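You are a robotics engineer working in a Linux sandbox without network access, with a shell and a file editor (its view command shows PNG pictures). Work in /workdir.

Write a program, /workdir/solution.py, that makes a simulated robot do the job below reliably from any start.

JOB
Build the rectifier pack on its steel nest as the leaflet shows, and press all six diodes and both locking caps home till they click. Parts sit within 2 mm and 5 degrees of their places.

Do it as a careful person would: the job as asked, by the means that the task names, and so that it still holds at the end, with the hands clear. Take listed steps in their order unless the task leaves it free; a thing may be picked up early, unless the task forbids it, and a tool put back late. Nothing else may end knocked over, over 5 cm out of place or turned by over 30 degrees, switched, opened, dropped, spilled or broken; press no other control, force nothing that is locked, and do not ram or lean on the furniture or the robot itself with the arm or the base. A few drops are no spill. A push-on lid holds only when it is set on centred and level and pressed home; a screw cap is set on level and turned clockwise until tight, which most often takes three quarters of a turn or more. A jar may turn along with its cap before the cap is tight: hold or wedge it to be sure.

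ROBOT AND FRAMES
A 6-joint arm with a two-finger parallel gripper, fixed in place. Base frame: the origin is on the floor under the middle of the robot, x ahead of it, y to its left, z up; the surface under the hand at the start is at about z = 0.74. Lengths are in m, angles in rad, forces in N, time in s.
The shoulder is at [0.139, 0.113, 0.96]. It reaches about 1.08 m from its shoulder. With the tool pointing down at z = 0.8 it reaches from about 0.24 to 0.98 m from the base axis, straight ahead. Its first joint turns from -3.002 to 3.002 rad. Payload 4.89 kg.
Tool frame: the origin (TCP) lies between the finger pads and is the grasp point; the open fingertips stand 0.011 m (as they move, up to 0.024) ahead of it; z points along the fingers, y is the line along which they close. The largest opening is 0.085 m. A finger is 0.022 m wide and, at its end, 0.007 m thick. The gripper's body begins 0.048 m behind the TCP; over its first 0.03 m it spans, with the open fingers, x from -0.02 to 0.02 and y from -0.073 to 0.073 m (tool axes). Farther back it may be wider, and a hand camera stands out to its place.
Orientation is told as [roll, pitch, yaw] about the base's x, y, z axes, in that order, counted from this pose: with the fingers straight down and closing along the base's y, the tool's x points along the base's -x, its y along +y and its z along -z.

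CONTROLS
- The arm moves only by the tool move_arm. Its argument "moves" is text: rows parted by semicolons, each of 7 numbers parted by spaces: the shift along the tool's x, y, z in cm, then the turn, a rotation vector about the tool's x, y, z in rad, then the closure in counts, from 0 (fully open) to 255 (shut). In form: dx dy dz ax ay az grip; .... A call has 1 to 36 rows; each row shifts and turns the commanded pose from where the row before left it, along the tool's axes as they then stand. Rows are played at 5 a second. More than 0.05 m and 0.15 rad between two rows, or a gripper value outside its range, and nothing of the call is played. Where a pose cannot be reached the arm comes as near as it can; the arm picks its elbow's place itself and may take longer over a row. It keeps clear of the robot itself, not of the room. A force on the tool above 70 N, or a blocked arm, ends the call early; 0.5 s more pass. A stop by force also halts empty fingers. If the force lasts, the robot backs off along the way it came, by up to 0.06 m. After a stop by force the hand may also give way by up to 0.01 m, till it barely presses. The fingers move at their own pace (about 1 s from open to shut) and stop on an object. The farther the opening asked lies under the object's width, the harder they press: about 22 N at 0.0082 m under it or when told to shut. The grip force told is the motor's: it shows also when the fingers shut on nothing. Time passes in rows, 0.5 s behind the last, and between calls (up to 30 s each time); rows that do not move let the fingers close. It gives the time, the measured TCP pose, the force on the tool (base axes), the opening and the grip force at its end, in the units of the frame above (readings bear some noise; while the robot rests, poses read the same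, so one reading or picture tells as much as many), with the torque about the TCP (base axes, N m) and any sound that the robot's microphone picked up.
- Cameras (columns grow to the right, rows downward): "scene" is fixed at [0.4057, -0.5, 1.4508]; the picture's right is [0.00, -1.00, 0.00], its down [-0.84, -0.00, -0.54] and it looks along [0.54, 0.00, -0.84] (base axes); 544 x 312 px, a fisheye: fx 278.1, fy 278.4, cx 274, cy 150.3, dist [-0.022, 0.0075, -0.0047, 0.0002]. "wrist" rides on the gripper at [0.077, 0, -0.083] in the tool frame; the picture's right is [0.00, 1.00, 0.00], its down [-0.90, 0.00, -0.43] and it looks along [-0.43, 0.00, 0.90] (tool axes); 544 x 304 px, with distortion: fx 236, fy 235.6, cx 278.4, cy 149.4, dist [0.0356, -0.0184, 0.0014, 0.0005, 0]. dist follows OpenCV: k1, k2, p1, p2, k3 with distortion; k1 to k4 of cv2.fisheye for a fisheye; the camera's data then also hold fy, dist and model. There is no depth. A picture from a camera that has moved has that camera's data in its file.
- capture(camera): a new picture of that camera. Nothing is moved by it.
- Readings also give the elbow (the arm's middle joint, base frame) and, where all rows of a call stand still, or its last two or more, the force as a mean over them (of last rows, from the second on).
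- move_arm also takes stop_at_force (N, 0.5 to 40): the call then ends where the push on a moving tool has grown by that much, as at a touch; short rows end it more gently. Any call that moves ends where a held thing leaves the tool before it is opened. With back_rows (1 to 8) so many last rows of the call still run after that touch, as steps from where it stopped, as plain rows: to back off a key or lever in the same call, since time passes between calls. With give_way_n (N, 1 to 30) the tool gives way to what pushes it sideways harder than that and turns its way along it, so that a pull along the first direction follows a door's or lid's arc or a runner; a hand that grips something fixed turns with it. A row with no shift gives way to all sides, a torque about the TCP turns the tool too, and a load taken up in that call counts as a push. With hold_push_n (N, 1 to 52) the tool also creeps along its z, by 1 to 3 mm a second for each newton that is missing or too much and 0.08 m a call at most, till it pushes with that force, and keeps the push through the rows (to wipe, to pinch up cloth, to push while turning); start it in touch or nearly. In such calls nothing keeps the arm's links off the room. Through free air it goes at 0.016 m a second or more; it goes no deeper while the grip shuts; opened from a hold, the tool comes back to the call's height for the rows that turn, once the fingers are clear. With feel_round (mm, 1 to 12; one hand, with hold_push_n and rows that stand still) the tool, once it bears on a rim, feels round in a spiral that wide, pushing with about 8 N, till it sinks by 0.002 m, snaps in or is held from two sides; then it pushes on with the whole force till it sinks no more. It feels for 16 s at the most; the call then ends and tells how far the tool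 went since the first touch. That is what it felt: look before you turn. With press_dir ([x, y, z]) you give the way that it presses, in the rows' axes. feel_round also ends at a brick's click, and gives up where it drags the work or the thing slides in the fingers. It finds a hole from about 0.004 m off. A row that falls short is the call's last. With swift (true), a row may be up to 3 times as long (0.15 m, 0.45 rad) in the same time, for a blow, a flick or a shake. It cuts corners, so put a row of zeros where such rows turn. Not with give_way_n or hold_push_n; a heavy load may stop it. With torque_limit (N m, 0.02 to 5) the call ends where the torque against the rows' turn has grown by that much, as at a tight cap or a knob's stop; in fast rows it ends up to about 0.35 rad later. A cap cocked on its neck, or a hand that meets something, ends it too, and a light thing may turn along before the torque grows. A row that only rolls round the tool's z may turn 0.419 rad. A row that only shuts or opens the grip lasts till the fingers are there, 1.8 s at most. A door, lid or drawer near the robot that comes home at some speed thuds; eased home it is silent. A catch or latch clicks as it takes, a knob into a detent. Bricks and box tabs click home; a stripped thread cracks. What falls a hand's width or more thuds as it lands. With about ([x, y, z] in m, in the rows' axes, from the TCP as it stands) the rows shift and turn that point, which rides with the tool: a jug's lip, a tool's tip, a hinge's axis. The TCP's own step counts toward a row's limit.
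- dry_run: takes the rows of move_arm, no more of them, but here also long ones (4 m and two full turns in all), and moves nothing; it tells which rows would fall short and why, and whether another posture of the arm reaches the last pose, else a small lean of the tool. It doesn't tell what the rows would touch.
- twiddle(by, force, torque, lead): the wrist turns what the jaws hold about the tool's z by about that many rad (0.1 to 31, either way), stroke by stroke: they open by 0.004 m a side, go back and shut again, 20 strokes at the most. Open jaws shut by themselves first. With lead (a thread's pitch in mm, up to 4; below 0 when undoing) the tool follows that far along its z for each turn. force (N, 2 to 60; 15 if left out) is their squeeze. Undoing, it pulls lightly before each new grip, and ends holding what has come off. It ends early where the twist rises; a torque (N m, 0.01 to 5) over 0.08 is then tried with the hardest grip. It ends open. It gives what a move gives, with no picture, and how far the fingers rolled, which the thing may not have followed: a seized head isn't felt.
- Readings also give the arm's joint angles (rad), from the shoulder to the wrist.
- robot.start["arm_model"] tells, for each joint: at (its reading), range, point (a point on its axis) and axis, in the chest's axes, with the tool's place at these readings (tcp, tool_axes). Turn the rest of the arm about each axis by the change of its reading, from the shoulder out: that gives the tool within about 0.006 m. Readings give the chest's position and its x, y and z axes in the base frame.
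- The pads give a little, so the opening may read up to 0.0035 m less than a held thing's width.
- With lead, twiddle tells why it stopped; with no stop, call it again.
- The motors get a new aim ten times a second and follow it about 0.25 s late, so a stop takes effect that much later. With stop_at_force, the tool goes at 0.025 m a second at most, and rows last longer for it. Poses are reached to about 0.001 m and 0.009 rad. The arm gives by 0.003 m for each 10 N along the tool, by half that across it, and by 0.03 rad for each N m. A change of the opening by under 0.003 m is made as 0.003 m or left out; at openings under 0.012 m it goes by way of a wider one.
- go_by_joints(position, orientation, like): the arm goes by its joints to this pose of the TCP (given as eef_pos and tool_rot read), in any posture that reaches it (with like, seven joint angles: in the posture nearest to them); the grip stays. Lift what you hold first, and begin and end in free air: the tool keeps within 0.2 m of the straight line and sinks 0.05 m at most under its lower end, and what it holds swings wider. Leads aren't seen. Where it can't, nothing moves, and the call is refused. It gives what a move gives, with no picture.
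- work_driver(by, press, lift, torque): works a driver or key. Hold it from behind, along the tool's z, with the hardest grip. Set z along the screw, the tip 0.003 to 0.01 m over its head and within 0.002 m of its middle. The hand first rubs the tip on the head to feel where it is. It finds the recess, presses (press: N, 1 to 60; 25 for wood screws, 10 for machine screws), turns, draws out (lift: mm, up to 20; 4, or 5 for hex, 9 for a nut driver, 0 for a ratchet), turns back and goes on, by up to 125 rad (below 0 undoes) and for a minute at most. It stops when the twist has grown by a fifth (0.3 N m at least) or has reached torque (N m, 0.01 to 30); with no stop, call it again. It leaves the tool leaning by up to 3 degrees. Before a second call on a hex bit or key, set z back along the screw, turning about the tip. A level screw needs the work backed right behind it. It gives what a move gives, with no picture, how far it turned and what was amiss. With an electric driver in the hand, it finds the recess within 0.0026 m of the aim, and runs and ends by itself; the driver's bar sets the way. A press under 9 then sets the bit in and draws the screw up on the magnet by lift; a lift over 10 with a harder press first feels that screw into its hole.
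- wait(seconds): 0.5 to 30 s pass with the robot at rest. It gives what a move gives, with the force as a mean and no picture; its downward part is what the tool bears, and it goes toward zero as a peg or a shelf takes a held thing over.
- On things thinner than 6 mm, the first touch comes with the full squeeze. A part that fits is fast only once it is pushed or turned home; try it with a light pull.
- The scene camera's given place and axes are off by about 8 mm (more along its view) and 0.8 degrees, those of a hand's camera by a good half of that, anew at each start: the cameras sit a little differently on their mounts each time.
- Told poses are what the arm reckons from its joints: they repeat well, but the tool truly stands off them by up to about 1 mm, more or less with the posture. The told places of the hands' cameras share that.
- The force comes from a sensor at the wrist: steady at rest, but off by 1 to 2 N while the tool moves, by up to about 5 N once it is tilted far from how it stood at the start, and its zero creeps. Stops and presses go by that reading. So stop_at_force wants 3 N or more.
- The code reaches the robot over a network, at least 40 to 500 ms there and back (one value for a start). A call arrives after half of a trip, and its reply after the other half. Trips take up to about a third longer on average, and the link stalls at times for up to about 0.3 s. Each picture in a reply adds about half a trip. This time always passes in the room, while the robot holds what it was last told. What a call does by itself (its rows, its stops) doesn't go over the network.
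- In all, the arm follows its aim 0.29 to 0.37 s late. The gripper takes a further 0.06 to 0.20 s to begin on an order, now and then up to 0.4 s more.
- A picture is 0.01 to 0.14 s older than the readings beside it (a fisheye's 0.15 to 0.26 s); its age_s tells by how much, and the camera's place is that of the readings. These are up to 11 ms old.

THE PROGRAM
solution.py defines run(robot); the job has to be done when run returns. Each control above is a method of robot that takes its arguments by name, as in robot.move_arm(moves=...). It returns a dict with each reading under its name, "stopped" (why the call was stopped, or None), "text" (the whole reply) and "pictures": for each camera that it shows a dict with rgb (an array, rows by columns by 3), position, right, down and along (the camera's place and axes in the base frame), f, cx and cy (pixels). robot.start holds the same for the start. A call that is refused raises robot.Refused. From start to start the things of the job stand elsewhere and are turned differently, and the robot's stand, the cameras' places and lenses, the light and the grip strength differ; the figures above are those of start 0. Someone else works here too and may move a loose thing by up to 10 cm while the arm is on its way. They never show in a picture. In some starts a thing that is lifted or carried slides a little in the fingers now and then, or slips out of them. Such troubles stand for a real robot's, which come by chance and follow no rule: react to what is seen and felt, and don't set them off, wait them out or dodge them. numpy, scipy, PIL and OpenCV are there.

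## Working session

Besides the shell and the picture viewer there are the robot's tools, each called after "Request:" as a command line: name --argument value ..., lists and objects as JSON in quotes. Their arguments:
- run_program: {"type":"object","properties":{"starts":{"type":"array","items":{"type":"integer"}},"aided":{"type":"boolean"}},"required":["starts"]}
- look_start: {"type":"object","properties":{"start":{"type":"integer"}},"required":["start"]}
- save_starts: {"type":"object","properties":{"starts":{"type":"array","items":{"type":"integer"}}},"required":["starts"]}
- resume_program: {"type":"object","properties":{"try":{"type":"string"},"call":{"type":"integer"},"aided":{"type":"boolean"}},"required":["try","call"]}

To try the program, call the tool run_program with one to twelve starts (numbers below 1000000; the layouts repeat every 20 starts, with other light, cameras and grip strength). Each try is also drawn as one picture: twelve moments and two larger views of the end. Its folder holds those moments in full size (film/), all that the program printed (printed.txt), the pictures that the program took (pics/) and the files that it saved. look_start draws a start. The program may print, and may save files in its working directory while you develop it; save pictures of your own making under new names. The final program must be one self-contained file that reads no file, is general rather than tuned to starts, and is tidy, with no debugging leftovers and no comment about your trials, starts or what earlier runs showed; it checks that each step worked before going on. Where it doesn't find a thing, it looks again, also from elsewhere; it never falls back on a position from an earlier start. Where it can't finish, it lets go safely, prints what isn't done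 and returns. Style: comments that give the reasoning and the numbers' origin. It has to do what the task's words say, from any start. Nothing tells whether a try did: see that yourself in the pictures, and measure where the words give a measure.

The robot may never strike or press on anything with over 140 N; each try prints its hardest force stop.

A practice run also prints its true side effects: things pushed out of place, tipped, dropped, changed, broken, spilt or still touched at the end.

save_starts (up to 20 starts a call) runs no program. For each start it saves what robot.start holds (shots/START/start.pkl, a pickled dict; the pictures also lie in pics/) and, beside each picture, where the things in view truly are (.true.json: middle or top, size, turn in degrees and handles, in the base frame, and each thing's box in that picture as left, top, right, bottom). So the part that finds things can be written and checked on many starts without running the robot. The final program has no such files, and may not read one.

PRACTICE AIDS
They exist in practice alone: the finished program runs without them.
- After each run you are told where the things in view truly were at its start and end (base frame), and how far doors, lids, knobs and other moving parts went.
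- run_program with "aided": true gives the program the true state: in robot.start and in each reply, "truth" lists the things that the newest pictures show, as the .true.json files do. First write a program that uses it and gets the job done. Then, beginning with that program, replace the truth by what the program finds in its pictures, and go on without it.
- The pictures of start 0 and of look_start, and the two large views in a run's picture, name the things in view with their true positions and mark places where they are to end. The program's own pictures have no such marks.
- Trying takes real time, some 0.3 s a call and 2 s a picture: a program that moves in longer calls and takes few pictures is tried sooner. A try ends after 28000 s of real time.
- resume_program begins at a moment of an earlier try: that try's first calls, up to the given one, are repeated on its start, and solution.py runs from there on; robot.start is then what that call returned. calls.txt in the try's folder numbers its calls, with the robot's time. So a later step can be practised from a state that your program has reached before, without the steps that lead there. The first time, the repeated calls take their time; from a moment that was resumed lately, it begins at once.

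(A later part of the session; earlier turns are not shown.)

```bash
cd /workdir; cat src/10_base.py src/20_shapes.py
```

```text
"""Builds the rectifier pack on its steel nest, guided by the wrist camera.

The leaflet's order: large heat sink on the nest's pins, three black diodes in its
pockets, lead frame and small heat sink on its posts, three red diodes in the small
sink's pockets, two locking caps on the posts.

Each part is looked for, gripped (a diode or cap that lies on its side is stood up first),
measured in the fingers, lowered by feel and looked at in its place; diodes and caps are
then pressed till they click. After any mishap the part is looked for anew.

Poses are 4x4 matrices, lengths in m. Each part is a small wire model whose edges are
fitted to pictures. All pins, posts and diodes have a lead-in of 1.3 mm or more, which
takes up the arm's own 0.7 mm. "Plates" are the two heat sinks and the lead frame.
"""
import collections
import contextlib
import copy
import functools
import itertools

import cv2
import numpy as np
from scipy.ndimage import gaussian_filter
from scipy.spatial.transform import Rotation

MM = 1e-3
DEG = np.pi / 180
UP = np.array([0.0, 0.0, 1.0])
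BENCH_Z = 0.74  # as told; the nest's measured height replaces it


class Trouble(Exception):
    """A step went wrong in a way that a new look and a new attempt may mend."""


class Setback(Trouble):
    """A trouble that is worth only one more attempt: a hard knock, or a search of the whole bench in vain."""


# ---------------------------------------------------------------- geometry

def rot(vector):
    return Rotation.from_rotvec(vector).as_matrix()


def rotvec(matrix):
    return Rotation.from_matrix(matrix).as_rotvec()


def pose(position=(0, 0, 0), axes=np.eye(3)):
    T = np.eye(4)
    T[:3, :3], T[:3, 3] = axes, position
    return T


def flat(position, yaw=0.0):
    """A level pose."""
    return pose(position, rot(UP * yaw))


def inv(T):
    return pose(-T[:3, :3].T @ T[:3, 3], T[:3, :3].T)


def apply(T, points):
    return np.asarray(points) @ T[:3, :3].T + T[:3, 3]


def shifted(T, shift):
    return pose(T[:3, 3] + shift, T[:3, :3])


def raised(T, height):
    return shifted(T, UP * height)


def nudged(T, step):
    """T shifted by step[:3] and turned about its own origin by step[3:], in the outer axes."""
    return pose(T[:3, 3] + step[:3], rot(step[3:]) @ T[:3, :3])


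def offset(T, origin):
    """The step that nudges origin to T."""
    return np.r_[T[:3, 3] - origin[:3, 3], rotvec(T[:3, :3] @ origin[:3, :3].T)]


def is_near(T, other, distance, angle):
    step = offset(T, other)
    return np.linalg.norm(step[:3]) < distance and np.linalg.norm(step[3:]) < angle


def polar(radius, angle, z=0.0):
    return np.stack(np.broadcast_arrays(radius * np.cos(angle), radius * np.sin(angle), z), -1)


def heading(vector):
    return np.arctan2(vector[1], vector[0])


def wrap(angle):
    return (angle + np.pi) % (2 * np.pi) - np.pi


def unit(vectors):
    return vectors / (np.linalg.norm(vectors, axis=-1, keepdims=True) + 1e-12)


def apart(a, b):
    """Distance in plan view."""
    return float(np.hypot(a[0] - b[0], a[1] - b[1]))


def spaced(first, last, count):
    """The middles of so many equal stretches."""
    return first + (last - first) * (np.arange(count) + 0.5) / count


def lattice(*axes):
    """Every combination of the values, one to a row."""
    return np.stack(np.meshgrid(*axes, indexing="ij"), -1).reshape(-1, len(axes)).astype(float)


def disc(radius):
    return cv2.getStructuringElement(cv2.MORPH_ELLIPSE, (2 * int(radius) + 1,) * 2)


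# ---------------------------------------------------------------- the parts' shapes

class Shape:
    """Edges to look for in pictures, and the solids that hide them or stand in the way.

    Sizes are given in mm and kept in m. An edge point carries its direction and the
    normals of the two faces that meet there: it shows if either faces the camera.
    """

    def __init__(self, name, colour="metal"):
        self.name, self.colour = name, colour
        self.skin = {}  # for each colour, points of the surface with their normals
        self.edges = np.zeros((0, 12))
        self.outline = np.zeros((0, 3))  # points that bound it
        self.flanks = np.zeros((0, 5))  # point on the axis, radius, slope: outlines of round things
        self.boxes = np.zeros((0, 7))  # middle, yaw, half sizes
        self.drums = np.zeros((0, 5))  # x, y, foot, top, radius
        self.ring = None  # of a plate: inner radius, outer radius, half angle, thickness
        self.length = None  # of a diode's or cap's body
        self.plain = False  # of one colour and with soft corners, so that only its outline shows well

    def edge(self, points, along, face_a, face_b):
        self.edges = np.vstack([self.edges, np.hstack(np.broadcast_arrays(points * MM, along, face_a, face_b))])
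        self.outline = np.vstack([self.outline, points * MM])

    def line(self, a, b, face_a, face_b, count):
        a, b = np.array(a, float), np.array(b, float)
        self.edge(a + (b - a) * spaced(0, 1, count)[:, None], unit(b - a), face_a, face_b)

    def arc(self, centre, radius, z, half, count, face_a=(0, 1), face_b=(0, 1)):
        """Faces are given as (outward, upward)."""
        a = spaced(-half, half, count)
        self.edge(centre + polar(radius, a, z), polar(1, a + np.pi / 2),
                  polar(face_a[0], a, face_a[1]), polar(face_b[0], a, face_b[1]))

    def plate(self, inner, outer, half, thick):
        """A ring sector about the origin, its middle on the x axis."""
        self.ring = (inner * MM, outer * MM, half, thick * MM)
        for radius, out, count in ((inner, -1, 50), (outer, 1, 90)):
            self.arc(0, radius, thick, half, count, (0, 1), (out, 0))
            self.arc(0, radius, 0, half, count // 2, (out, 0), (out, 0))
        for side in (-1, 1):
            a, face = side * half, polar(1, side * (half + np.pi / 2))
            self.line(polar(inner, a, thick), polar(outer, a, thick), UP, face, 14)
            self.line(polar(inner, a), polar(outer, a), face, face, 7)

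    def fin(self, angle, inner, outer, width, foot, top, outlined=False):
        half = np.array([outer - inner, width, top - foot]) / 2 * MM
        self.boxes = np.vstack([self.boxes, [*polar((inner + outer) / 2, angle, (foot + top) / 2) * MM, angle, *half]])
        if outlined:
            across = polar(width / 2, angle + np.pi / 2)
            root, end = polar(inner, angle, top), polar(outer, angle, top)
            self.line(root + across, end + across, UP, UP, 3)
            self.line(root - across, end - across, UP, UP, 3)
            self.line(end - across, end + across, UP, UP, 2)

    def turned(self, centre, profile, rims, count=16, along=5):
        """A round thing from its (radius, z) profile; rims lists the corners that show as circles."""
        profile = np.array(profile, float)
        step = np.diff(profile, axis=0)
        faces = unit(np.c_[step[:, 1], -step[:, 0]])
        for i in rims:
            self.arc(centre, *profile[i], np.pi, count, faces[max(i - 1, 0)], faces[min(i, len(faces) - 1)])
        rings = centre + polar(profile[:, :1], spaced(0, 2 * np.pi, count), profile[:, 1:])
        self.outline = np.vstack([self.outline, rings.reshape(-1, 3) * MM])
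        for (radius, z), (grow, rise) in zip(profile, step):
            if rise > 2:
                for t in spaced(0, 1, along):
                    flank = [*(centre + UP * (z + t * rise)) * MM, (radius + t * grow) * MM, grow / rise]
                    self.flanks = np.vstack([self.flanks, flank])
                drum = np.array([*centre[:2], z, z + rise, min(radius, radius + grow)]) * MM
                self.drums = np.vstack([self.drums, drum])

    def paint(self, colour, rings):
        """Rings of surface points, each as (radius, z, outward, upward)."""
        a = spaced(-np.pi, np.pi, 14)
        self.skin[colour] = np.vstack([np.c_[polar(r, a, z) * MM, polar(out, a, up)] for r, z, out, up in rings])

    def seen_from(self, eye):
        """Points and directions of the edges that show from eye (in the shape's frame)."""
        sight = unit(eye - self.edges[:, :3])
        a, b = (sight * self.edges[:, 6:9]).sum(1), (sight * self.edges[:, 9:]).sum(1)
        facing = a * b < 0 if self.plain else np.maximum(a, b) > 0.15
        points, along = [self.edges[facing, :3]], [self.edges[facing, 3:6]]
        sight = eye - self.flanks[:, :3]
        reach = np.hypot(sight[:, 0], sight[:, 1]) + 1e-9
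        cosine = (self.flanks[:, 3] + self.flanks[:, 4] * sight[:, 2]) / reach
        ok = (abs(cosine) < 0.9) & (reach > 0.25 * abs(sight[:, 2]))
        for side in (-1, 1):
            a = np.arctan2(sight[ok, 1], sight[ok, 0]) + side * np.arccos(cosine[ok])
            points.append(self.flanks[ok, :3] + polar(self.flanks[ok, 3], a))
            along.append(polar(self.flanks[ok, 4], a, 1.0))
        points, along = np.vstack(points), np.vstack(along)
        shown = ~self.hides(points, eye)
        return points[shown], along[shown]

    def on_ring(self, points, grow=0.0):
        inner, outer, half, _ = self.ring
        radius = np.hypot(points[..., 0], points[..., 1])
        beyond = (abs(np.arctan2(points[..., 1], points[..., 0])) - half) * radius
        return (radius > inner - grow) & (radius < outer + grow) & (beyond < grow)

    def hides(self, points, eye, grow=-0.2 * MM):
        """Which of the points the shape's solids, grown by so much, hide from eye."""
        ray = unit(eye - points) + 1e-12
        start = points + ray * 0.6 * MM
        hidden = np.zeros(len(points), bool)
        for box in self.boxes:
            axes = rot(UP * box[3])
            origin, way = (start - box[:3]) @ axes, ray @ axes
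            a, b = (-box[4:] - grow - origin) / way, (box[4:] + grow - origin) / way
            hidden |= np.maximum(np.minimum(a, b).max(1), 0) < np.maximum(a, b).min(1)
        for x, y, foot, top, radius in self.drums:
            a, b = (foot - start[:, 2]) / ray[:, 2], (top - start[:, 2]) / ray[:, 2]
            enter, leave = np.maximum(np.minimum(a, b), 0), np.maximum(a, b)
            origin, way = start[:, :2] - [x, y], ray[:, :2]
            nearest = np.clip(-(origin * way).sum(1) / (way ** 2).sum(1), enter, leave)
            hidden |= (leave > enter) & (np.linalg.norm(origin + way * nearest[:, None], axis=1) < radius + grow)
        if self.ring:
            for z in np.linspace(0, self.ring[3], 3):
                t = (z - start[:, 2]) / ray[:, 2]
                hidden |= (t > 0) & self.on_ring(start + ray * t[:, None], grow)
        return hidden

    def height(self, points, grow=0.0):
        """Top of the upright shape over points of its plan view; -inf beside it."""
        top = np.full(points.shape[:-1], -np.inf)
        if self.ring:
            top[self.on_ring(points, grow)] = self.ring[3]
        for box in self.boxes:
            local = abs((points - box[:3]) @ rot(UP * box[3]))
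            inside = (local[..., 0] < box[4] + grow) & (local[..., 1] < box[5] + grow)
            top[inside] = np.maximum(top[inside], box[2] + box[6])
        for x, y, _, high, radius in self.drums:
            inside = np.hypot(points[..., 0] - x, points[..., 1] - y) < radius + grow
            top[inside] = np.maximum(top[inside], high)
        return top


class Stack:
    """Shapes that rest on each other, each with its pose, to be fitted to a picture as one."""

    def __init__(self, members):
        self.members = members

    def seen_from(self, eye):
        edges = []
        for index, (shape, T) in enumerate(self.members):
            points, along = shape.seen_from(apply(inv(T), eye))
            points, along = apply(T, points), along @ T[:3, :3].T
            edges.append(np.c_[points, along][~covered(points, eye, self.members[index + 1:])])
        return np.hsplit(np.vstack(edges), 2)


def covered(points, eye, things):
    """Which of the points are hidden from eye by things (shapes with poses), or blurred by their edges."""
    hidden = np.zeros(len(points), bool)
    for shape, T in things:
        hidden |= shape.hides(apply(inv(T), points), apply(inv(T), eye), 0.7 * MM)
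    return hidden


# All sizes below are measured from close pictures of the parts, to about 0.2 mm.
POSTS = polar(36.0, np.array([-98, 98]) * DEG)
POCKET_ANGLES = np.array([0, -55, 55]) * DEG
LARGE_HOLES = polar(54.0, np.array([-85, 85]) * DEG)
NEST_TOP = 16 * MM


def make_nest():
    """Origin on the bench under the arc's centre; the arc goes over the wider side, +x."""
    nest = Shape("steel nest")
    x = LARGE_HOLES[0, 0]
    front, back, side = x - 42.9, x + 73.9, 87.4
    corners = np.array([[front, -side, 0], [back, -side, 0], [back, side, 0], [front, side, 0]])
    for a, b in zip(corners, np.roll(corners, -1, 0)):
        along = unit(b - a)
        a, b, face = a + 4 * along, b - 4 * along, np.cross(along, UP)
        nest.line(a + 15.4 * UP, b + 15.4 * UP, UP, face, 40)
        nest.line(a, b, face, face, 16)
    nest.boxes = np.array([[(front + back) / 2, 0, 8, 0, (back - front) / 2, side, 8]]) * MM
    for pin in LARGE_HOLES:
        nest.turned(pin, [(3, 16), (3, 24), (1.5, 28), (0, 28)], [2], along=3)
    for corner in corners:  # bolt heads
        x, y = corner[:2] - 10 * np.sign(corner[:2])
        nest.drums = np.vstack([nest.drums, np.array([x, y, 16, 21.5, 6.5]) * MM])
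    return nest


def make_large():
    sink = Shape("large heat sink")
    sink.plate(27, 65, 112 * DEG, 6)
    for hole, post in zip(LARGE_HOLES, POSTS):
        sink.arc(hole, 3.2, 6, np.pi, 16)
        sink.turned(post, [(2.9, 6), (2.9, 25.5), (1.5, 28), (0, 28)], [2], 8, 6)
    for angle in POCKET_ANGLES:
        sink.arc(polar(52, angle), 6.5, 6, np.pi, 24)
    for angle in (*np.linspace(12, 43, 7), 67, 76, 94, 99.3, 104.6, 110):
        for side in (-1, 1):
            sink.fin(side * angle * DEG, 56, 65, 1.7, 6, 14)
    return sink


def make_frame():
    frame = Shape("lead frame", "blue")
    frame.plate(27, 43, 111 * DEG, 8)
    for hole in POSTS:
        frame.arc(hole, 3.3, 8, np.pi, 16)
    for angle in POCKET_ANGLES + 12 * DEG:  # copper tabs
        frame.fin(angle, 43.5, 49.3, 4, 6, 7.2, outlined=True)
    return frame


def make_small():
    sink = Shape("small heat sink")
    sink.plate(19, 43, 111 * DEG, 6)
    for hole in POSTS:
        sink.arc(hole, 3.3, 6, np.pi, 16)
    for angle in POCKET_ANGLES:
        sink.arc(polar(29, angle), 6.5, 6, np.pi, 24)
    for angle in (21, 25.3, 29.7, 34, 73.3, 76.6, 80):
        for side in (-1, 1):
            sink.fin(side * angle * DEG, 26, 42, 1.5, 6, 14)
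    return sink


def make_diode(colour):
    """Origin under the copper base; then the coloured body, then the lead."""
    diode = Shape(colour + " diode", colour)
    profile = [(0, 0), (5.7, 0), (6.3, 0.6), (6.3, 6.8), (5.55, 6.8), (5.55, 12.8), (0.6, 12.8), (0.6, 19)]
    diode.turned(np.zeros(3), profile, [2, 4, 5], 32)
    diode.length = 12.8 * MM
    diode.flanks = diode.flanks[diode.flanks[:, 3] > MM]  # the lead is thinner than the blur
    diode.paint("copper", [(4, 0, 0, -1), (6.3, 1.5, 1, 0), (6.3, 3.5, 1, 0), (6.3, 5.5, 1, 0), (6.1, 6.8, 0, 0.3)])
    diode.paint(colour, [(5.55, 8, 1, 0), (5.55, 10, 1, 0), (5.55, 12, 1, 0), (4.2, 12.8, 0, 1)])
    return diode


def make_cap():
    cap = Shape("locking cap", "cream")
    cap.turned(np.zeros(3), [(0, 0), (6.3, 0), (7, 0.7), (7, 10.7), (5.7, 12), (0, 12)], [1, 2, 3, 4], 40, 10)
    cap.length, cap.plain = 12 * MM, True
    cap.paint("cream", [(5.5, 0, 0, -1), (7, 1, 1, 0), (7, 4, 1, 0), (7, 7, 1, 0), (7, 10, 1, 0), (4.5, 12, 0, 1)])
    return cap


NEST, LARGE, FRAME, SMALL = make_nest(), make_large(), make_frame(), make_small()
BLACK, RED, CAP = make_diode("black"), make_diode("red"), make_cap()
```

```bash
cd /workdir; cat src/80_hand.py src/70_grips.py
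```

```text
# ---------------------------------------------------------------- fetching

NARROW = 5 * MM  # an opening that hides little of the picture, and straddles a diode's lead
# Asked this far under a part's width the fingers press with full force (from 8.2 mm on), but
# a pad that slips over a sink's rim stops short of wedging between the fins.
SQUEEZE = 11 * MM
Sighting = collections.namedtuple("Sighting", "score T eye")
# Where to look for a part, as x and y in the nest's frame and the distance; together they cover the bench.
SEARCH = ((0, 0, 0.3), (-0.1, -0.2, 0.3), (-0.1, 0.2, 0.3), (0.13, -0.22, 0.3), (0.13, 0.15, 0.3),
          (0.13, -0.04, 0.25), (-0.17, 0, 0.25), (0, -0.33, 0.25), (0, 0.35, 0.3))


class Hand:
    """Finds a loose part and ends with it between the fingers, the right way up."""

    def __init__(self, bench):
        self.bench, self.arm, self.camera = bench, bench.arm, bench.camera
        self.sightings = collections.defaultdict(list)
        self.grip = None
        self.balked = []  # poses that the fingers could not get down to
        self.last_place = None  # where the part in work was last between the fingers

    def forget(self, shape, T):
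        middle = middle_of(shape, T)
        self.sightings[shape] = [seen for seen in self.sightings[shape]
                                 if not shape.ring and apart(middle, middle_of(shape, seen.T)) > 15 * MM]

    def expect(self, shape, T):
        """Notes where the hand has left a part: the first place to look."""
        self.forget(shape, T)
        self.sightings[shape].append(Sighting(2.0, T, raised(T, 1.0)))

    def remember(self, picture, shape):
        """Notes and returns the parts of this kind that the picture shows."""
        found = [Sighting(score, T, picture.eye) for score, T in find(self.bench, picture, shape)]
        for seen in sorted(found, key=lambda seen: seen.score):
            self.forget(shape, seen.T)
            self.sightings[shape].append(seen)
        return found

    def seek(self, shape):
        """The surest sighting of such a part; with none, the mat is searched, and then all that stands on it."""
        bench = self.bench
        for thorough, (x, y, distance) in itertools.product((False, True), SEARCH):
            if self.sightings[shape]:
                break
            point = apply(bench.nest, [x, y, 0])
            if not thorough:
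                self.arm.open_to(NARROW)
                self.remember(bench.look(bench.view(point, distance, bench.yaw, 15 * DEG)), shape)
            elif (stray := self.look_round(shape, point)) is not None:
                self.retrieve(shape, stray)
        if not self.sightings[shape]:
            raise Setback(f"no loose {shape.name} is to be seen")
        return max(self.sightings[shape], key=lambda seen: seen.score)

    def look_round(self, shape, point):
        """Looks at a place from two sides; returns the pose of a part that has come to rest on something there."""
        bench = self.bench
        self.arm.open_to(NARROW)
        target = np.r_[point[:2], bench.z + 20 * MM]
        pictures = [bench.look(bench.view(target, 0.19, bench.yaw + turn * DEG, 0)) for turn in (-45, 45)]
        first, second = (self.remember(picture, shape) for picture in pictures)
        on_mat = [a.T for a in first for b in second if apart(middle_of(shape, a.T), middle_of(shape, b.T)) < 3 * MM]
        T = find_stray(bench, pictures, shape, on_mat)
        for seen in first + second:
            if T is not None and apart(middle_of(shape, seen.T), middle_of(shape, T)) < 40 * MM:
                self.forget(shape, seen.T)
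        return T

    def retrieve(self, shape, T):
        """Brings a part that look_round has just seen down to the mat."""
        relief = self.bench.relief(self.arm.pose @ MOUNT @ self.camera.correction, [(shape, T)])
        room, grip = self.best_grip(rough_grips(shape, T), relief)
        if room < MM and not shape.ring and self.draw_out(shape, T, relief):
            raise Trouble(f"the {shape.name} had to be drawn out of a corner")
        if grip is None:
            raise Trouble(f"the hand has no room at the {shape.name}")
        self.take(grip)
        self.lay_aside()

    def draw_out(self, shape, T, relief):
        """Draws a diode or cap into the open under the shut fingertips; returns whether there was room for that."""
        arm, bench, middle = self.arm, self.bench, middle_of(shape, T)
        ways = polar(30 * MM, np.arange(0, 360, 15) * DEG)
        paths = ways[:, None, None] * np.linspace(0, 1, 7)[:, None, None]
        openness = np.minimum(relief.room(middle + paths), 25 * MM).mean(1)
        choices = []
        for tool, cover in pats(shape, T):
            room = relief.room(apply(raised(tool, -2 * MM), hand_points(0)) + paths).min(1)
            worth = np.minimum(room, 2 * MM) + 0.2 * openness + 5 * MM * cover - 1.0 * (room < 0.9 * MM)
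            choices.append((worth.max(), tool, ways[worth.argmax()]))
        for worth, tool, way in sorted(choices, key=lambda choice: -choice[0]):
            if worth > 0 and bench.clear(tool, 0) and self.untried(tool):
                self.balked.append(tool)  # should the part stay, the next touch is another one
                self.last_place = middle + way / 2
                arm.open_to(0)
                bench.travel(raised(tool, 25 * MM))
                if arm.feel(-UP * 28 * MM, 3):
                    arm.feel(-UP * 1.5 * MM, 8)  # about 3 N: the rubber holds better than the steel below
                    arm.feel(way, 12, 2 * MM)
                self.let_go(7 * MM)
                return True
        return False

    def untried(self, tool):
        return not any(is_near(tool, T, 3 * MM, 20 * DEG) for T in self.balked)

    def catches_pack(self, grip):
        """Whether the closing pads would take a fin or a post along with the part, and so lift the pack."""
        points = apply(grip.tool, hand_points(grip.width))
        return (self.bench.top(points, MM) > points[:, 2] + 1.5 * MM).any()

    def best_grip(self, grips, relief, seat=None):
        """The grip with most room for the fingers, where the part lies and where it goes; and that room."""
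        bench, best = self.bench, (-np.inf, 0.0, None)
        now = lean_and_yaw(self.arm.aim[:3, :3])[1]
        for grip in grips:
            gaps = grip.width + np.array([11, 8, 5]) * MM
            rooms = [min(relief.room(apply(grip.tool, hand_points(gap))), (gap - grip.width) / 2) for gap in gaps]
            grip.opening, room = gaps[np.argmax(rooms)], min(max(rooms), 4 * MM)
            poses = [grip.tool, bench.above(grip.tool)] + ([grip.tool_for(seat)] if grip.use == PUT else [])
            if grip.use == PUT and grip.shape.ring:
                room = min(room, 2 * relief.room(apply(poses[-1], hand_points(grip.width + 5 * MM))))
            yaw, then = heading(-grip.tool[:3, 0]), heading(-poses[-1][:3, 0])
            # Room counts in mm; a radian of turning is worth a fraction of one, and under 1 mm is a last resort.
            turning = 0.3 * abs(wrap(yaw - now)) + 0.4 * abs(wrap(yaw - then)) + 0.2 * abs(wrap(yaw - bench.yaw))
            score = room / MM - 20 * (room < MM) - grip.cost - turning
            if (score > best[0] and self.untried(grip.tool) and not self.catches_pack(grip)
                    and all(bench.clear(T, grip.opening) for T in poses)):
                best = (score, room, grip)
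        return best[1:]

    def choose_grip(self, shape, T, eye, seat):
        """A proper grip if the fingers have 1 mm of room for one, else one that brings the part into the open."""
        relief = self.bench.relief(eye, [(shape, T)])
        room, grip = self.best_grip(proper_grips(shape, T), relief, seat)
        if room < MM:
            more, rough = self.best_grip(rough_grips(shape, T), relief)
            grip = rough if grip is None or more >= MM else grip
        return grip

    def approach(self, shape, seat):
        """Goes above a part and looks, until the hand is right over the grip that the last look suggests."""
        arm, bench, fresh = self.arm, self.bench, False
        _, T, eye = self.seek(shape)
        for look in range(10):
            grip = self.choose_grip(shape, T, eye, seat)
            self.forget(shape, T)
            self.last_place = middle_of(shape, T)
            if grip is None and fresh:
                raise Trouble(f"the hand has no room at the {shape.name}")
            if grip is None:
                bench.travel(bench.view(middle_of(shape, T), 0.2, bench.yaw, 0))
            else:
                # Grips of equal worth may take turns from look to look; any close look will do for them.
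                if fresh and (look > 2 or is_near(bench.above(grip.tool), arm.aim, 12 * MM, 25 * DEG)):
                    return grip
                bench.travel(bench.above(grip.tool))
                arm.open_to(grip.opening)
            found = [seen for seen in self.remember(bench.look(), shape) if apart(seen.T[:3, 3], T[:3, 3]) < 25 * MM]
            fresh = bool(found)
            if grip and not fresh:  # it may be glare that hides it from this side
                self.balked.append(grip.tool)
            _, T, eye = max(found, key=lambda seen: seen.score) if found else self.seek(shape)
        raise Trouble(f"the {shape.name} doesn't stay in its place")

    def take(self, grip):
        """Goes down on a part, by feel since someone may have moved it, grips it and lifts it."""
        arm, bench, shape = self.arm, self.bench, grip.shape
        T, way = grip.tool @ grip.held, grip.tool[:3, 2] * 30 * MM
        self.last_place = middle_of(shape, T)
        arm.open_to(grip.opening)
        bench.travel(shifted(grip.tool, -way))
        arm.feel(way, 5, 2.5 * MM)
        rough = grip.use == SHIFT
        if arm.pose[2, 3] - grip.tool[2, 3] > (4 if rough else 2) * MM:
            self.balked.append(grip.tool)
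            raise Trouble(f"a finger came down on something beside the {shape.name}")
        arm.open_to(grip.width - SQUEEZE)
        under, over = (8 * MM, 4 * MM) if rough else (4 * MM, 2.5 * MM)  # the pads give by up to 3.5 mm
        if not max(grip.width - under, 8 * MM) < arm.gap < grip.width + over:
            self.let_go(grip.opening - arm.gap)
            raise Trouble(f"the fingers missed the {shape.name}")
        grip.tool, grip.held, grip.width = arm.pose, inv(arm.pose) @ T, arm.gap
        self.grip = grip
        if not shape.ring and not rough:
            grip.held[1, 3] = 0  # the pads centre it
            if grip.use == PUT:  # while it stands its height is sure, so one picture gives its place in the hand
                self.inspect(self.camera.take())
        arm.move(bench.aloft(raised(arm.aim, 20 * MM)), step=0.02)

    @property
    def holds(self):
        return self.grip is not None and self.arm.gap > max(self.arm.gap_asked + 2 * MM, 7 * MM)

    def inspect(self, picture):
        """Measures the held part's pose in the tool; raises Trouble if it is no longer as it was taken."""
        grip, axes = self.grip, picture.tool[:3, :3]
        shape, before = grip.shape, grip.held
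        if not self.holds:
            raise Trouble(f"the {shape.name} has left the fingers")
        if shape.ring:
            score, T = held_plate(picture, shape, before)
            slid = score < 0.5 or -T[:3, 2] @ axes[:, 2] < np.cos(4 * DEG)
        else:
            along_pads = np.outer(np.arange(-6, 6.1, 0.25) * MM, axes[:, 0])
            _, T = most_like(shape, picture.tool @ before, picture, along_pads)
            spread = [MM, 0.3 * MM] + ([0.3 * MM, DEG, 2 * DEG, 0] if grip.use == TIP else [0] * 4)
            T = fit(shape, T, [picture], spread, (3, 2, 1.5), axes=axes)
            slid = grip.measured and not is_near(T, picture.tool @ before, MM, np.pi)
        grip.held, grip.measured = inv(picture.tool) @ T, True
        if slid:
            raise Trouble(f"the {shape.name} slid in the fingers")

    def free_spot(self, attitudes):
        """The tool's pose, in one of these attitudes (the first is best), that sets the held part on bare mat."""
        bench, grip = self.bench, self.grip
        relief, here, choices = bench.relief(), self.arm.tips, []
        spots = apply(bench.nest, lattice(np.arange(-0.17, 0.12, 0.01), np.arange(-0.3, 0.25, 0.01), [0]))
        # Near the nest's front there is most room for the arm; and a part is best not carried over other things.
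        path = here + (spots - here)[:, None, None] * spaced(0, 1, 12)[:, None, None]
        path[..., 2] = bench.z + MM
        crossing = (relief.room(path) < 10 * MM).mean(1) * np.hypot(*(spots - here)[:, :2].T)
        cost = 0.1 * np.linalg.norm(spots - apply(bench.nest, [-0.1, 0, 0]), axis=1) + 0.15 * crossing
        for rank, axes in enumerate(attitudes):
            part = pose((0, 0, 0), axes) @ grip.held
            outline, hand = outline_of(grip.shape, part), hand_points(grip.width + 16 * MM) @ axes.T
            shift = -np.r_[middle_of(grip.shape, part)[:2], min(outline[:, 2].min(), hand[:, 2].min())]
            room = np.minimum(relief.room(spots[:, None] + hand + shift) * 2,
                              relief.room(spots[:, None] + (outline[::4] + shift) * [1, 1, 0]))
            score = np.minimum(room, 38 * MM) - cost - rank * 1.5 * MM
            choices += [(s, pose(spot + shift, axes)) for s, spot, r in zip(score, spots, room) if r > 8 * MM]
        for _, T in sorted(choices, key=lambda choice: -choice[0]):
            if bench.clear(T, grip.opening) and bench.clear(bench.aloft(T), grip.opening):
                return T
        raise Trouble(f"there is no room to set the {grip.shape.name} down")

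    def let_go(self, play):
        """Opens by so much and lifts the hand."""
        arm = self.arm
        self.grip, self.last_place = None, arm.tips
        arm.open_to(arm.gap + play)
        arm.move(self.bench.aloft(raised(arm.aim, 15 * MM)), step=0.015)

    def set_down(self, tool, doubt):
        """Lowers the held part by feel, gently where it may land, and lets go; returns its pose."""
        arm, grip = self.arm, self.grip
        self.bench.travel(raised(tool, 30 * MM))
        if not arm.feel(-UP * (30 * MM - doubt), 8, 4 * MM):
            arm.feel(-UP * (doubt + 0.5 * MM), 3, 0.8 * MM)
        T = arm.pose @ grip.held
        self.let_go((6 if grip.shape.ring else 14) * MM)
        return T

    def lay_aside(self):
        """Sets the held part down in the open: a plate level, another part as it was taken."""
        grip = self.grip
        axes = grip.held[:3, :3].T if grip.shape.ring else grip.tool[:3, :3]
        yaw = lean_and_yaw(self.arm.axes)[1] - lean_and_yaw(axes)[1]
        attitudes = [rot(UP * (yaw + turn * DEG)) @ axes for turn in (0, 45, -45, 90, -90)]
        T = self.set_down(self.free_spot(attitudes), (26 if grip.shape.ring else 14) * MM)
        self.expect(grip.shape, at_rest(grip.shape, T, self.bench.z))

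    def stand_up(self):
        """Tips the held part onto its base."""
        bench, grip = self.bench, self.grip
        # So far over, the arm can lean only to its left and keep its wrist off the bench.
        swing = self.arm.swing(tips_at(apply(bench.nest, [-0.1, 0.25, 0]), FINGERS_DOWN, 0))
        attitudes = [hand_axes(swing + turn * DEG, TILT) for turn in (90, 75, 60)]
        bench.travel(raised(self.free_spot(attitudes), 30 * MM))
        picture = self.camera.take()
        self.inspect(picture)
        bench.note(picture, [(grip.shape, picture.tool @ grip.held)])
        self.expect(grip.shape, at_rest(grip.shape, self.set_down(self.free_spot(attitudes), 8 * MM), bench.z))

    def fetch(self, shape, seat):
        """Ends with such a part held so that it can go to its seat; a cap on its top takes three grips."""
        for _ in range(6):
            self.take(self.approach(shape, seat))
            if self.grip.use == PUT:
                return
            if self.grip.use == TIP:
                self.stand_up()
            else:
                self.lay_aside()
        raise Trouble(f"the {shape.name} won't come to stand where it can be taken")

    def free(self):
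        """Ends with the hand empty and aloft."""
        if self.holds:
            self.lay_aside()
        elif self.grip or self.arm.tips[2] < self.bench.z + TRAVEL - 5 * MM:
            self.let_go(SQUEEZE if self.grip or self.arm.gap < 8 * MM else 0)


# ---------------------------------------------------------------- grips

TIPS_UP = 1.3 * MM  # fingertips over the underside of a plate or a lying part
# Fingertips over an upright part's underside: as high as can be, for the fins, but with 4.5 mm
# of the part between the pads, since they ride up over less than 2.5 mm.
GRIP_HEIGHT = {BLACK: 8.3 * MM, RED: 8.3 * MM, CAP: 6 * MM}
TILT = 62 * DEG  # a part let go 28 degrees off upright falls onto its base; it would topple from 49

# What a grip is good for: to put the part in its place, to tip it over, or only to bring it into the open.
PUT, TIP, SHIFT = "put", "tip", "shift"
# Lean in degrees and the pads' shift along themselves in mm; leaning pads take the part with their lower corner.
ROUGH_HOLDS = ((0, 0), (0, 4), (0, -4), (0, 8), (0, -8), (10, -4), (-10, 4), (20, -6), (-20, 6), (35, -8), (-35, 8))


class Grip:
    """A way to hold a part: the tool's pose, the part's pose in the tool and its width between the pads."""

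    def __init__(self, use, shape, T, tips, axes, width, cost=0.0):
        self.use, self.shape, self.width, self.cost = use, shape, width, cost
        self.tool = tips_at(tips, axes, width)
        self.held = inv(self.tool) @ T
        self.opening = width + 10 * MM
        self.measured = False  # whether a picture has shown the part in the fingers

    def tool_for(self, T):
        """The tool's pose that has the held part at T."""
        return T @ inv(self.held)


def plate_grips(use, shape, T, tips_up=TIPS_UP):
    """Across the ring, clear of any tabs; the flat inner pad meets the hollow side with both its edges."""
    inner, outer, half, _ = shape.ring
    near, last = np.sqrt(inner ** 2 - PAD_HALF ** 2), half - np.arcsin((PAD_HALF + 3 * MM) / inner)
    tabs = shape.boxes[np.hypot(*shape.boxes[:, :2].T) > outer, 3]
    return [Grip(use, shape, T, apply(T, polar((near + outer) / 2, angle, tips_up)),
                 T[:3, :3] @ hand_axes(angle + side * np.pi / 2), outer - near, abs(angle) + tips_up / MM)
            for angle in np.arange(-80, 80.1, 2.5) * DEG for side in (-1, 1)
            if abs(angle) < last and (abs(tabs - angle) * outer > PAD_HALF + 4 * MM).all()]


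def proper_grips(shape, T):
    """Grips that bring the job on, for a part that rests on the mat."""
    if shape.ring:
        return plate_grips(PUT, shape, T)
    if is_upright(T):
        width = 2 * shape.drums[shape.drums[:, 4] > MM, 4].min()
        return [Grip(PUT, shape, flat(T[:3, 3], yaw), T[:3, 3] + UP * GRIP_HEIGHT[shape], hand_axes(yaw), width)
                for yaw in np.arange(0, 360, 15) * DEG]
    if T[2, 2] < -0.9:  # a cap on its top is tipped onto its side first
        tips = T[:3, 3] + UP * (GRIP_HEIGHT[shape] - shape.length)
        return [Grip(TIP, shape, T, tips - polar(PAD_HALF - 4 * MM, yaw), hand_axes(yaw), 2 * radius_of(shape))
                for yaw in np.arange(0, 360, 15) * DEG]
    # Lying: with the camera on the side of its top, and its base just past the pads' edge, it can be stood up.
    base, grips = T[:3, 3] + UP * (TIPS_UP - radius_of(shape)), []
    for turn in (0, -8, 8, -16, 16):
        yaw = heading(-T[:3, 2]) + turn * DEG
        tips, axes = base + polar(3 * MM, heading(T[:3, 2])) - polar(PAD_HALF - 2.5 * MM, yaw), hand_axes(yaw)
        grips.append(Grip(TIP, shape, T, tips, axes, np.ptp(outline_of(shape, T) @ axes[:, 1]), abs(turn) / 3))
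    return grips


def rough_grips(shape, T):
    """Any hold at all: from every side, near the pads' edge, leaning, or less deep."""
    if shape.ring:
        return plate_grips(SHIFT, shape, T) + plate_grips(SHIFT, shape, T, 2.8 * MM)
    outline, middle, grips = outline_of(shape, T), middle_of(shape, T), []
    depths = (TIPS_UP, 3.5 * MM) + (GRIP_HEIGHT[shape],) * int(abs(T[2, 2]) > 0.7)
    for yaw, (lean, along), up in itertools.product(np.arange(0, 360, 15) * DEG, ROUGH_HOLDS, depths):
        axes = hand_axes(yaw, lean * DEG)
        across = (outline - middle) @ axes[:, 1]
        tips = middle + axes[:, 1] * (across.max() + across.min()) / 2 + polar(along * MM, yaw)
        tips[2] = outline[:, 2].min() + up + PAD_HALF * abs(axes[2, 0])
        askew = np.arcsin(min(1.0, abs(T[:3, 2] @ axes[:, 1])))
        cost = 2 * min(askew, np.pi / 2 - askew + 0.3) + abs(lean) / 10 + abs(along) / 6 + up / MM / 3
        grips.append(Grip(SHIFT, shape, T, tips, axes, np.ptp(across), cost))
    return grips


def pats(shape, T):
    """Tool poses that rest the shut fingertips on a part's body, each with the share of it that they cover."""
    outline, middle = outline_of(shape, T), middle_of(shape, T)
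    top = outline[shape.outline[:, 2] < shape.length + 0.1 * MM, 2].max()
    for yaw, x, y in lattice(np.arange(0, 360, 15) * DEG, *[np.arange(-14, 15, 2) * MM] * 2):
        axes, tips = hand_axes(yaw), middle + [x, y, 0]
        beyond = (abs((outline - tips) @ axes[:, :2]) - [PAD_HALF, PAD_THICK]).max(1)
        firm, grazed = (np.max(outline[beyond < margin, 2], initial=0) for margin in (-1.5 * MM, 0.5 * MM))
        if firm > top - 1.5 * MM and grazed < top + MM:  # not on a lead
            yield tips_at(np.r_[tips[:2], grazed], axes, 0), np.mean(beyond < 0)
```

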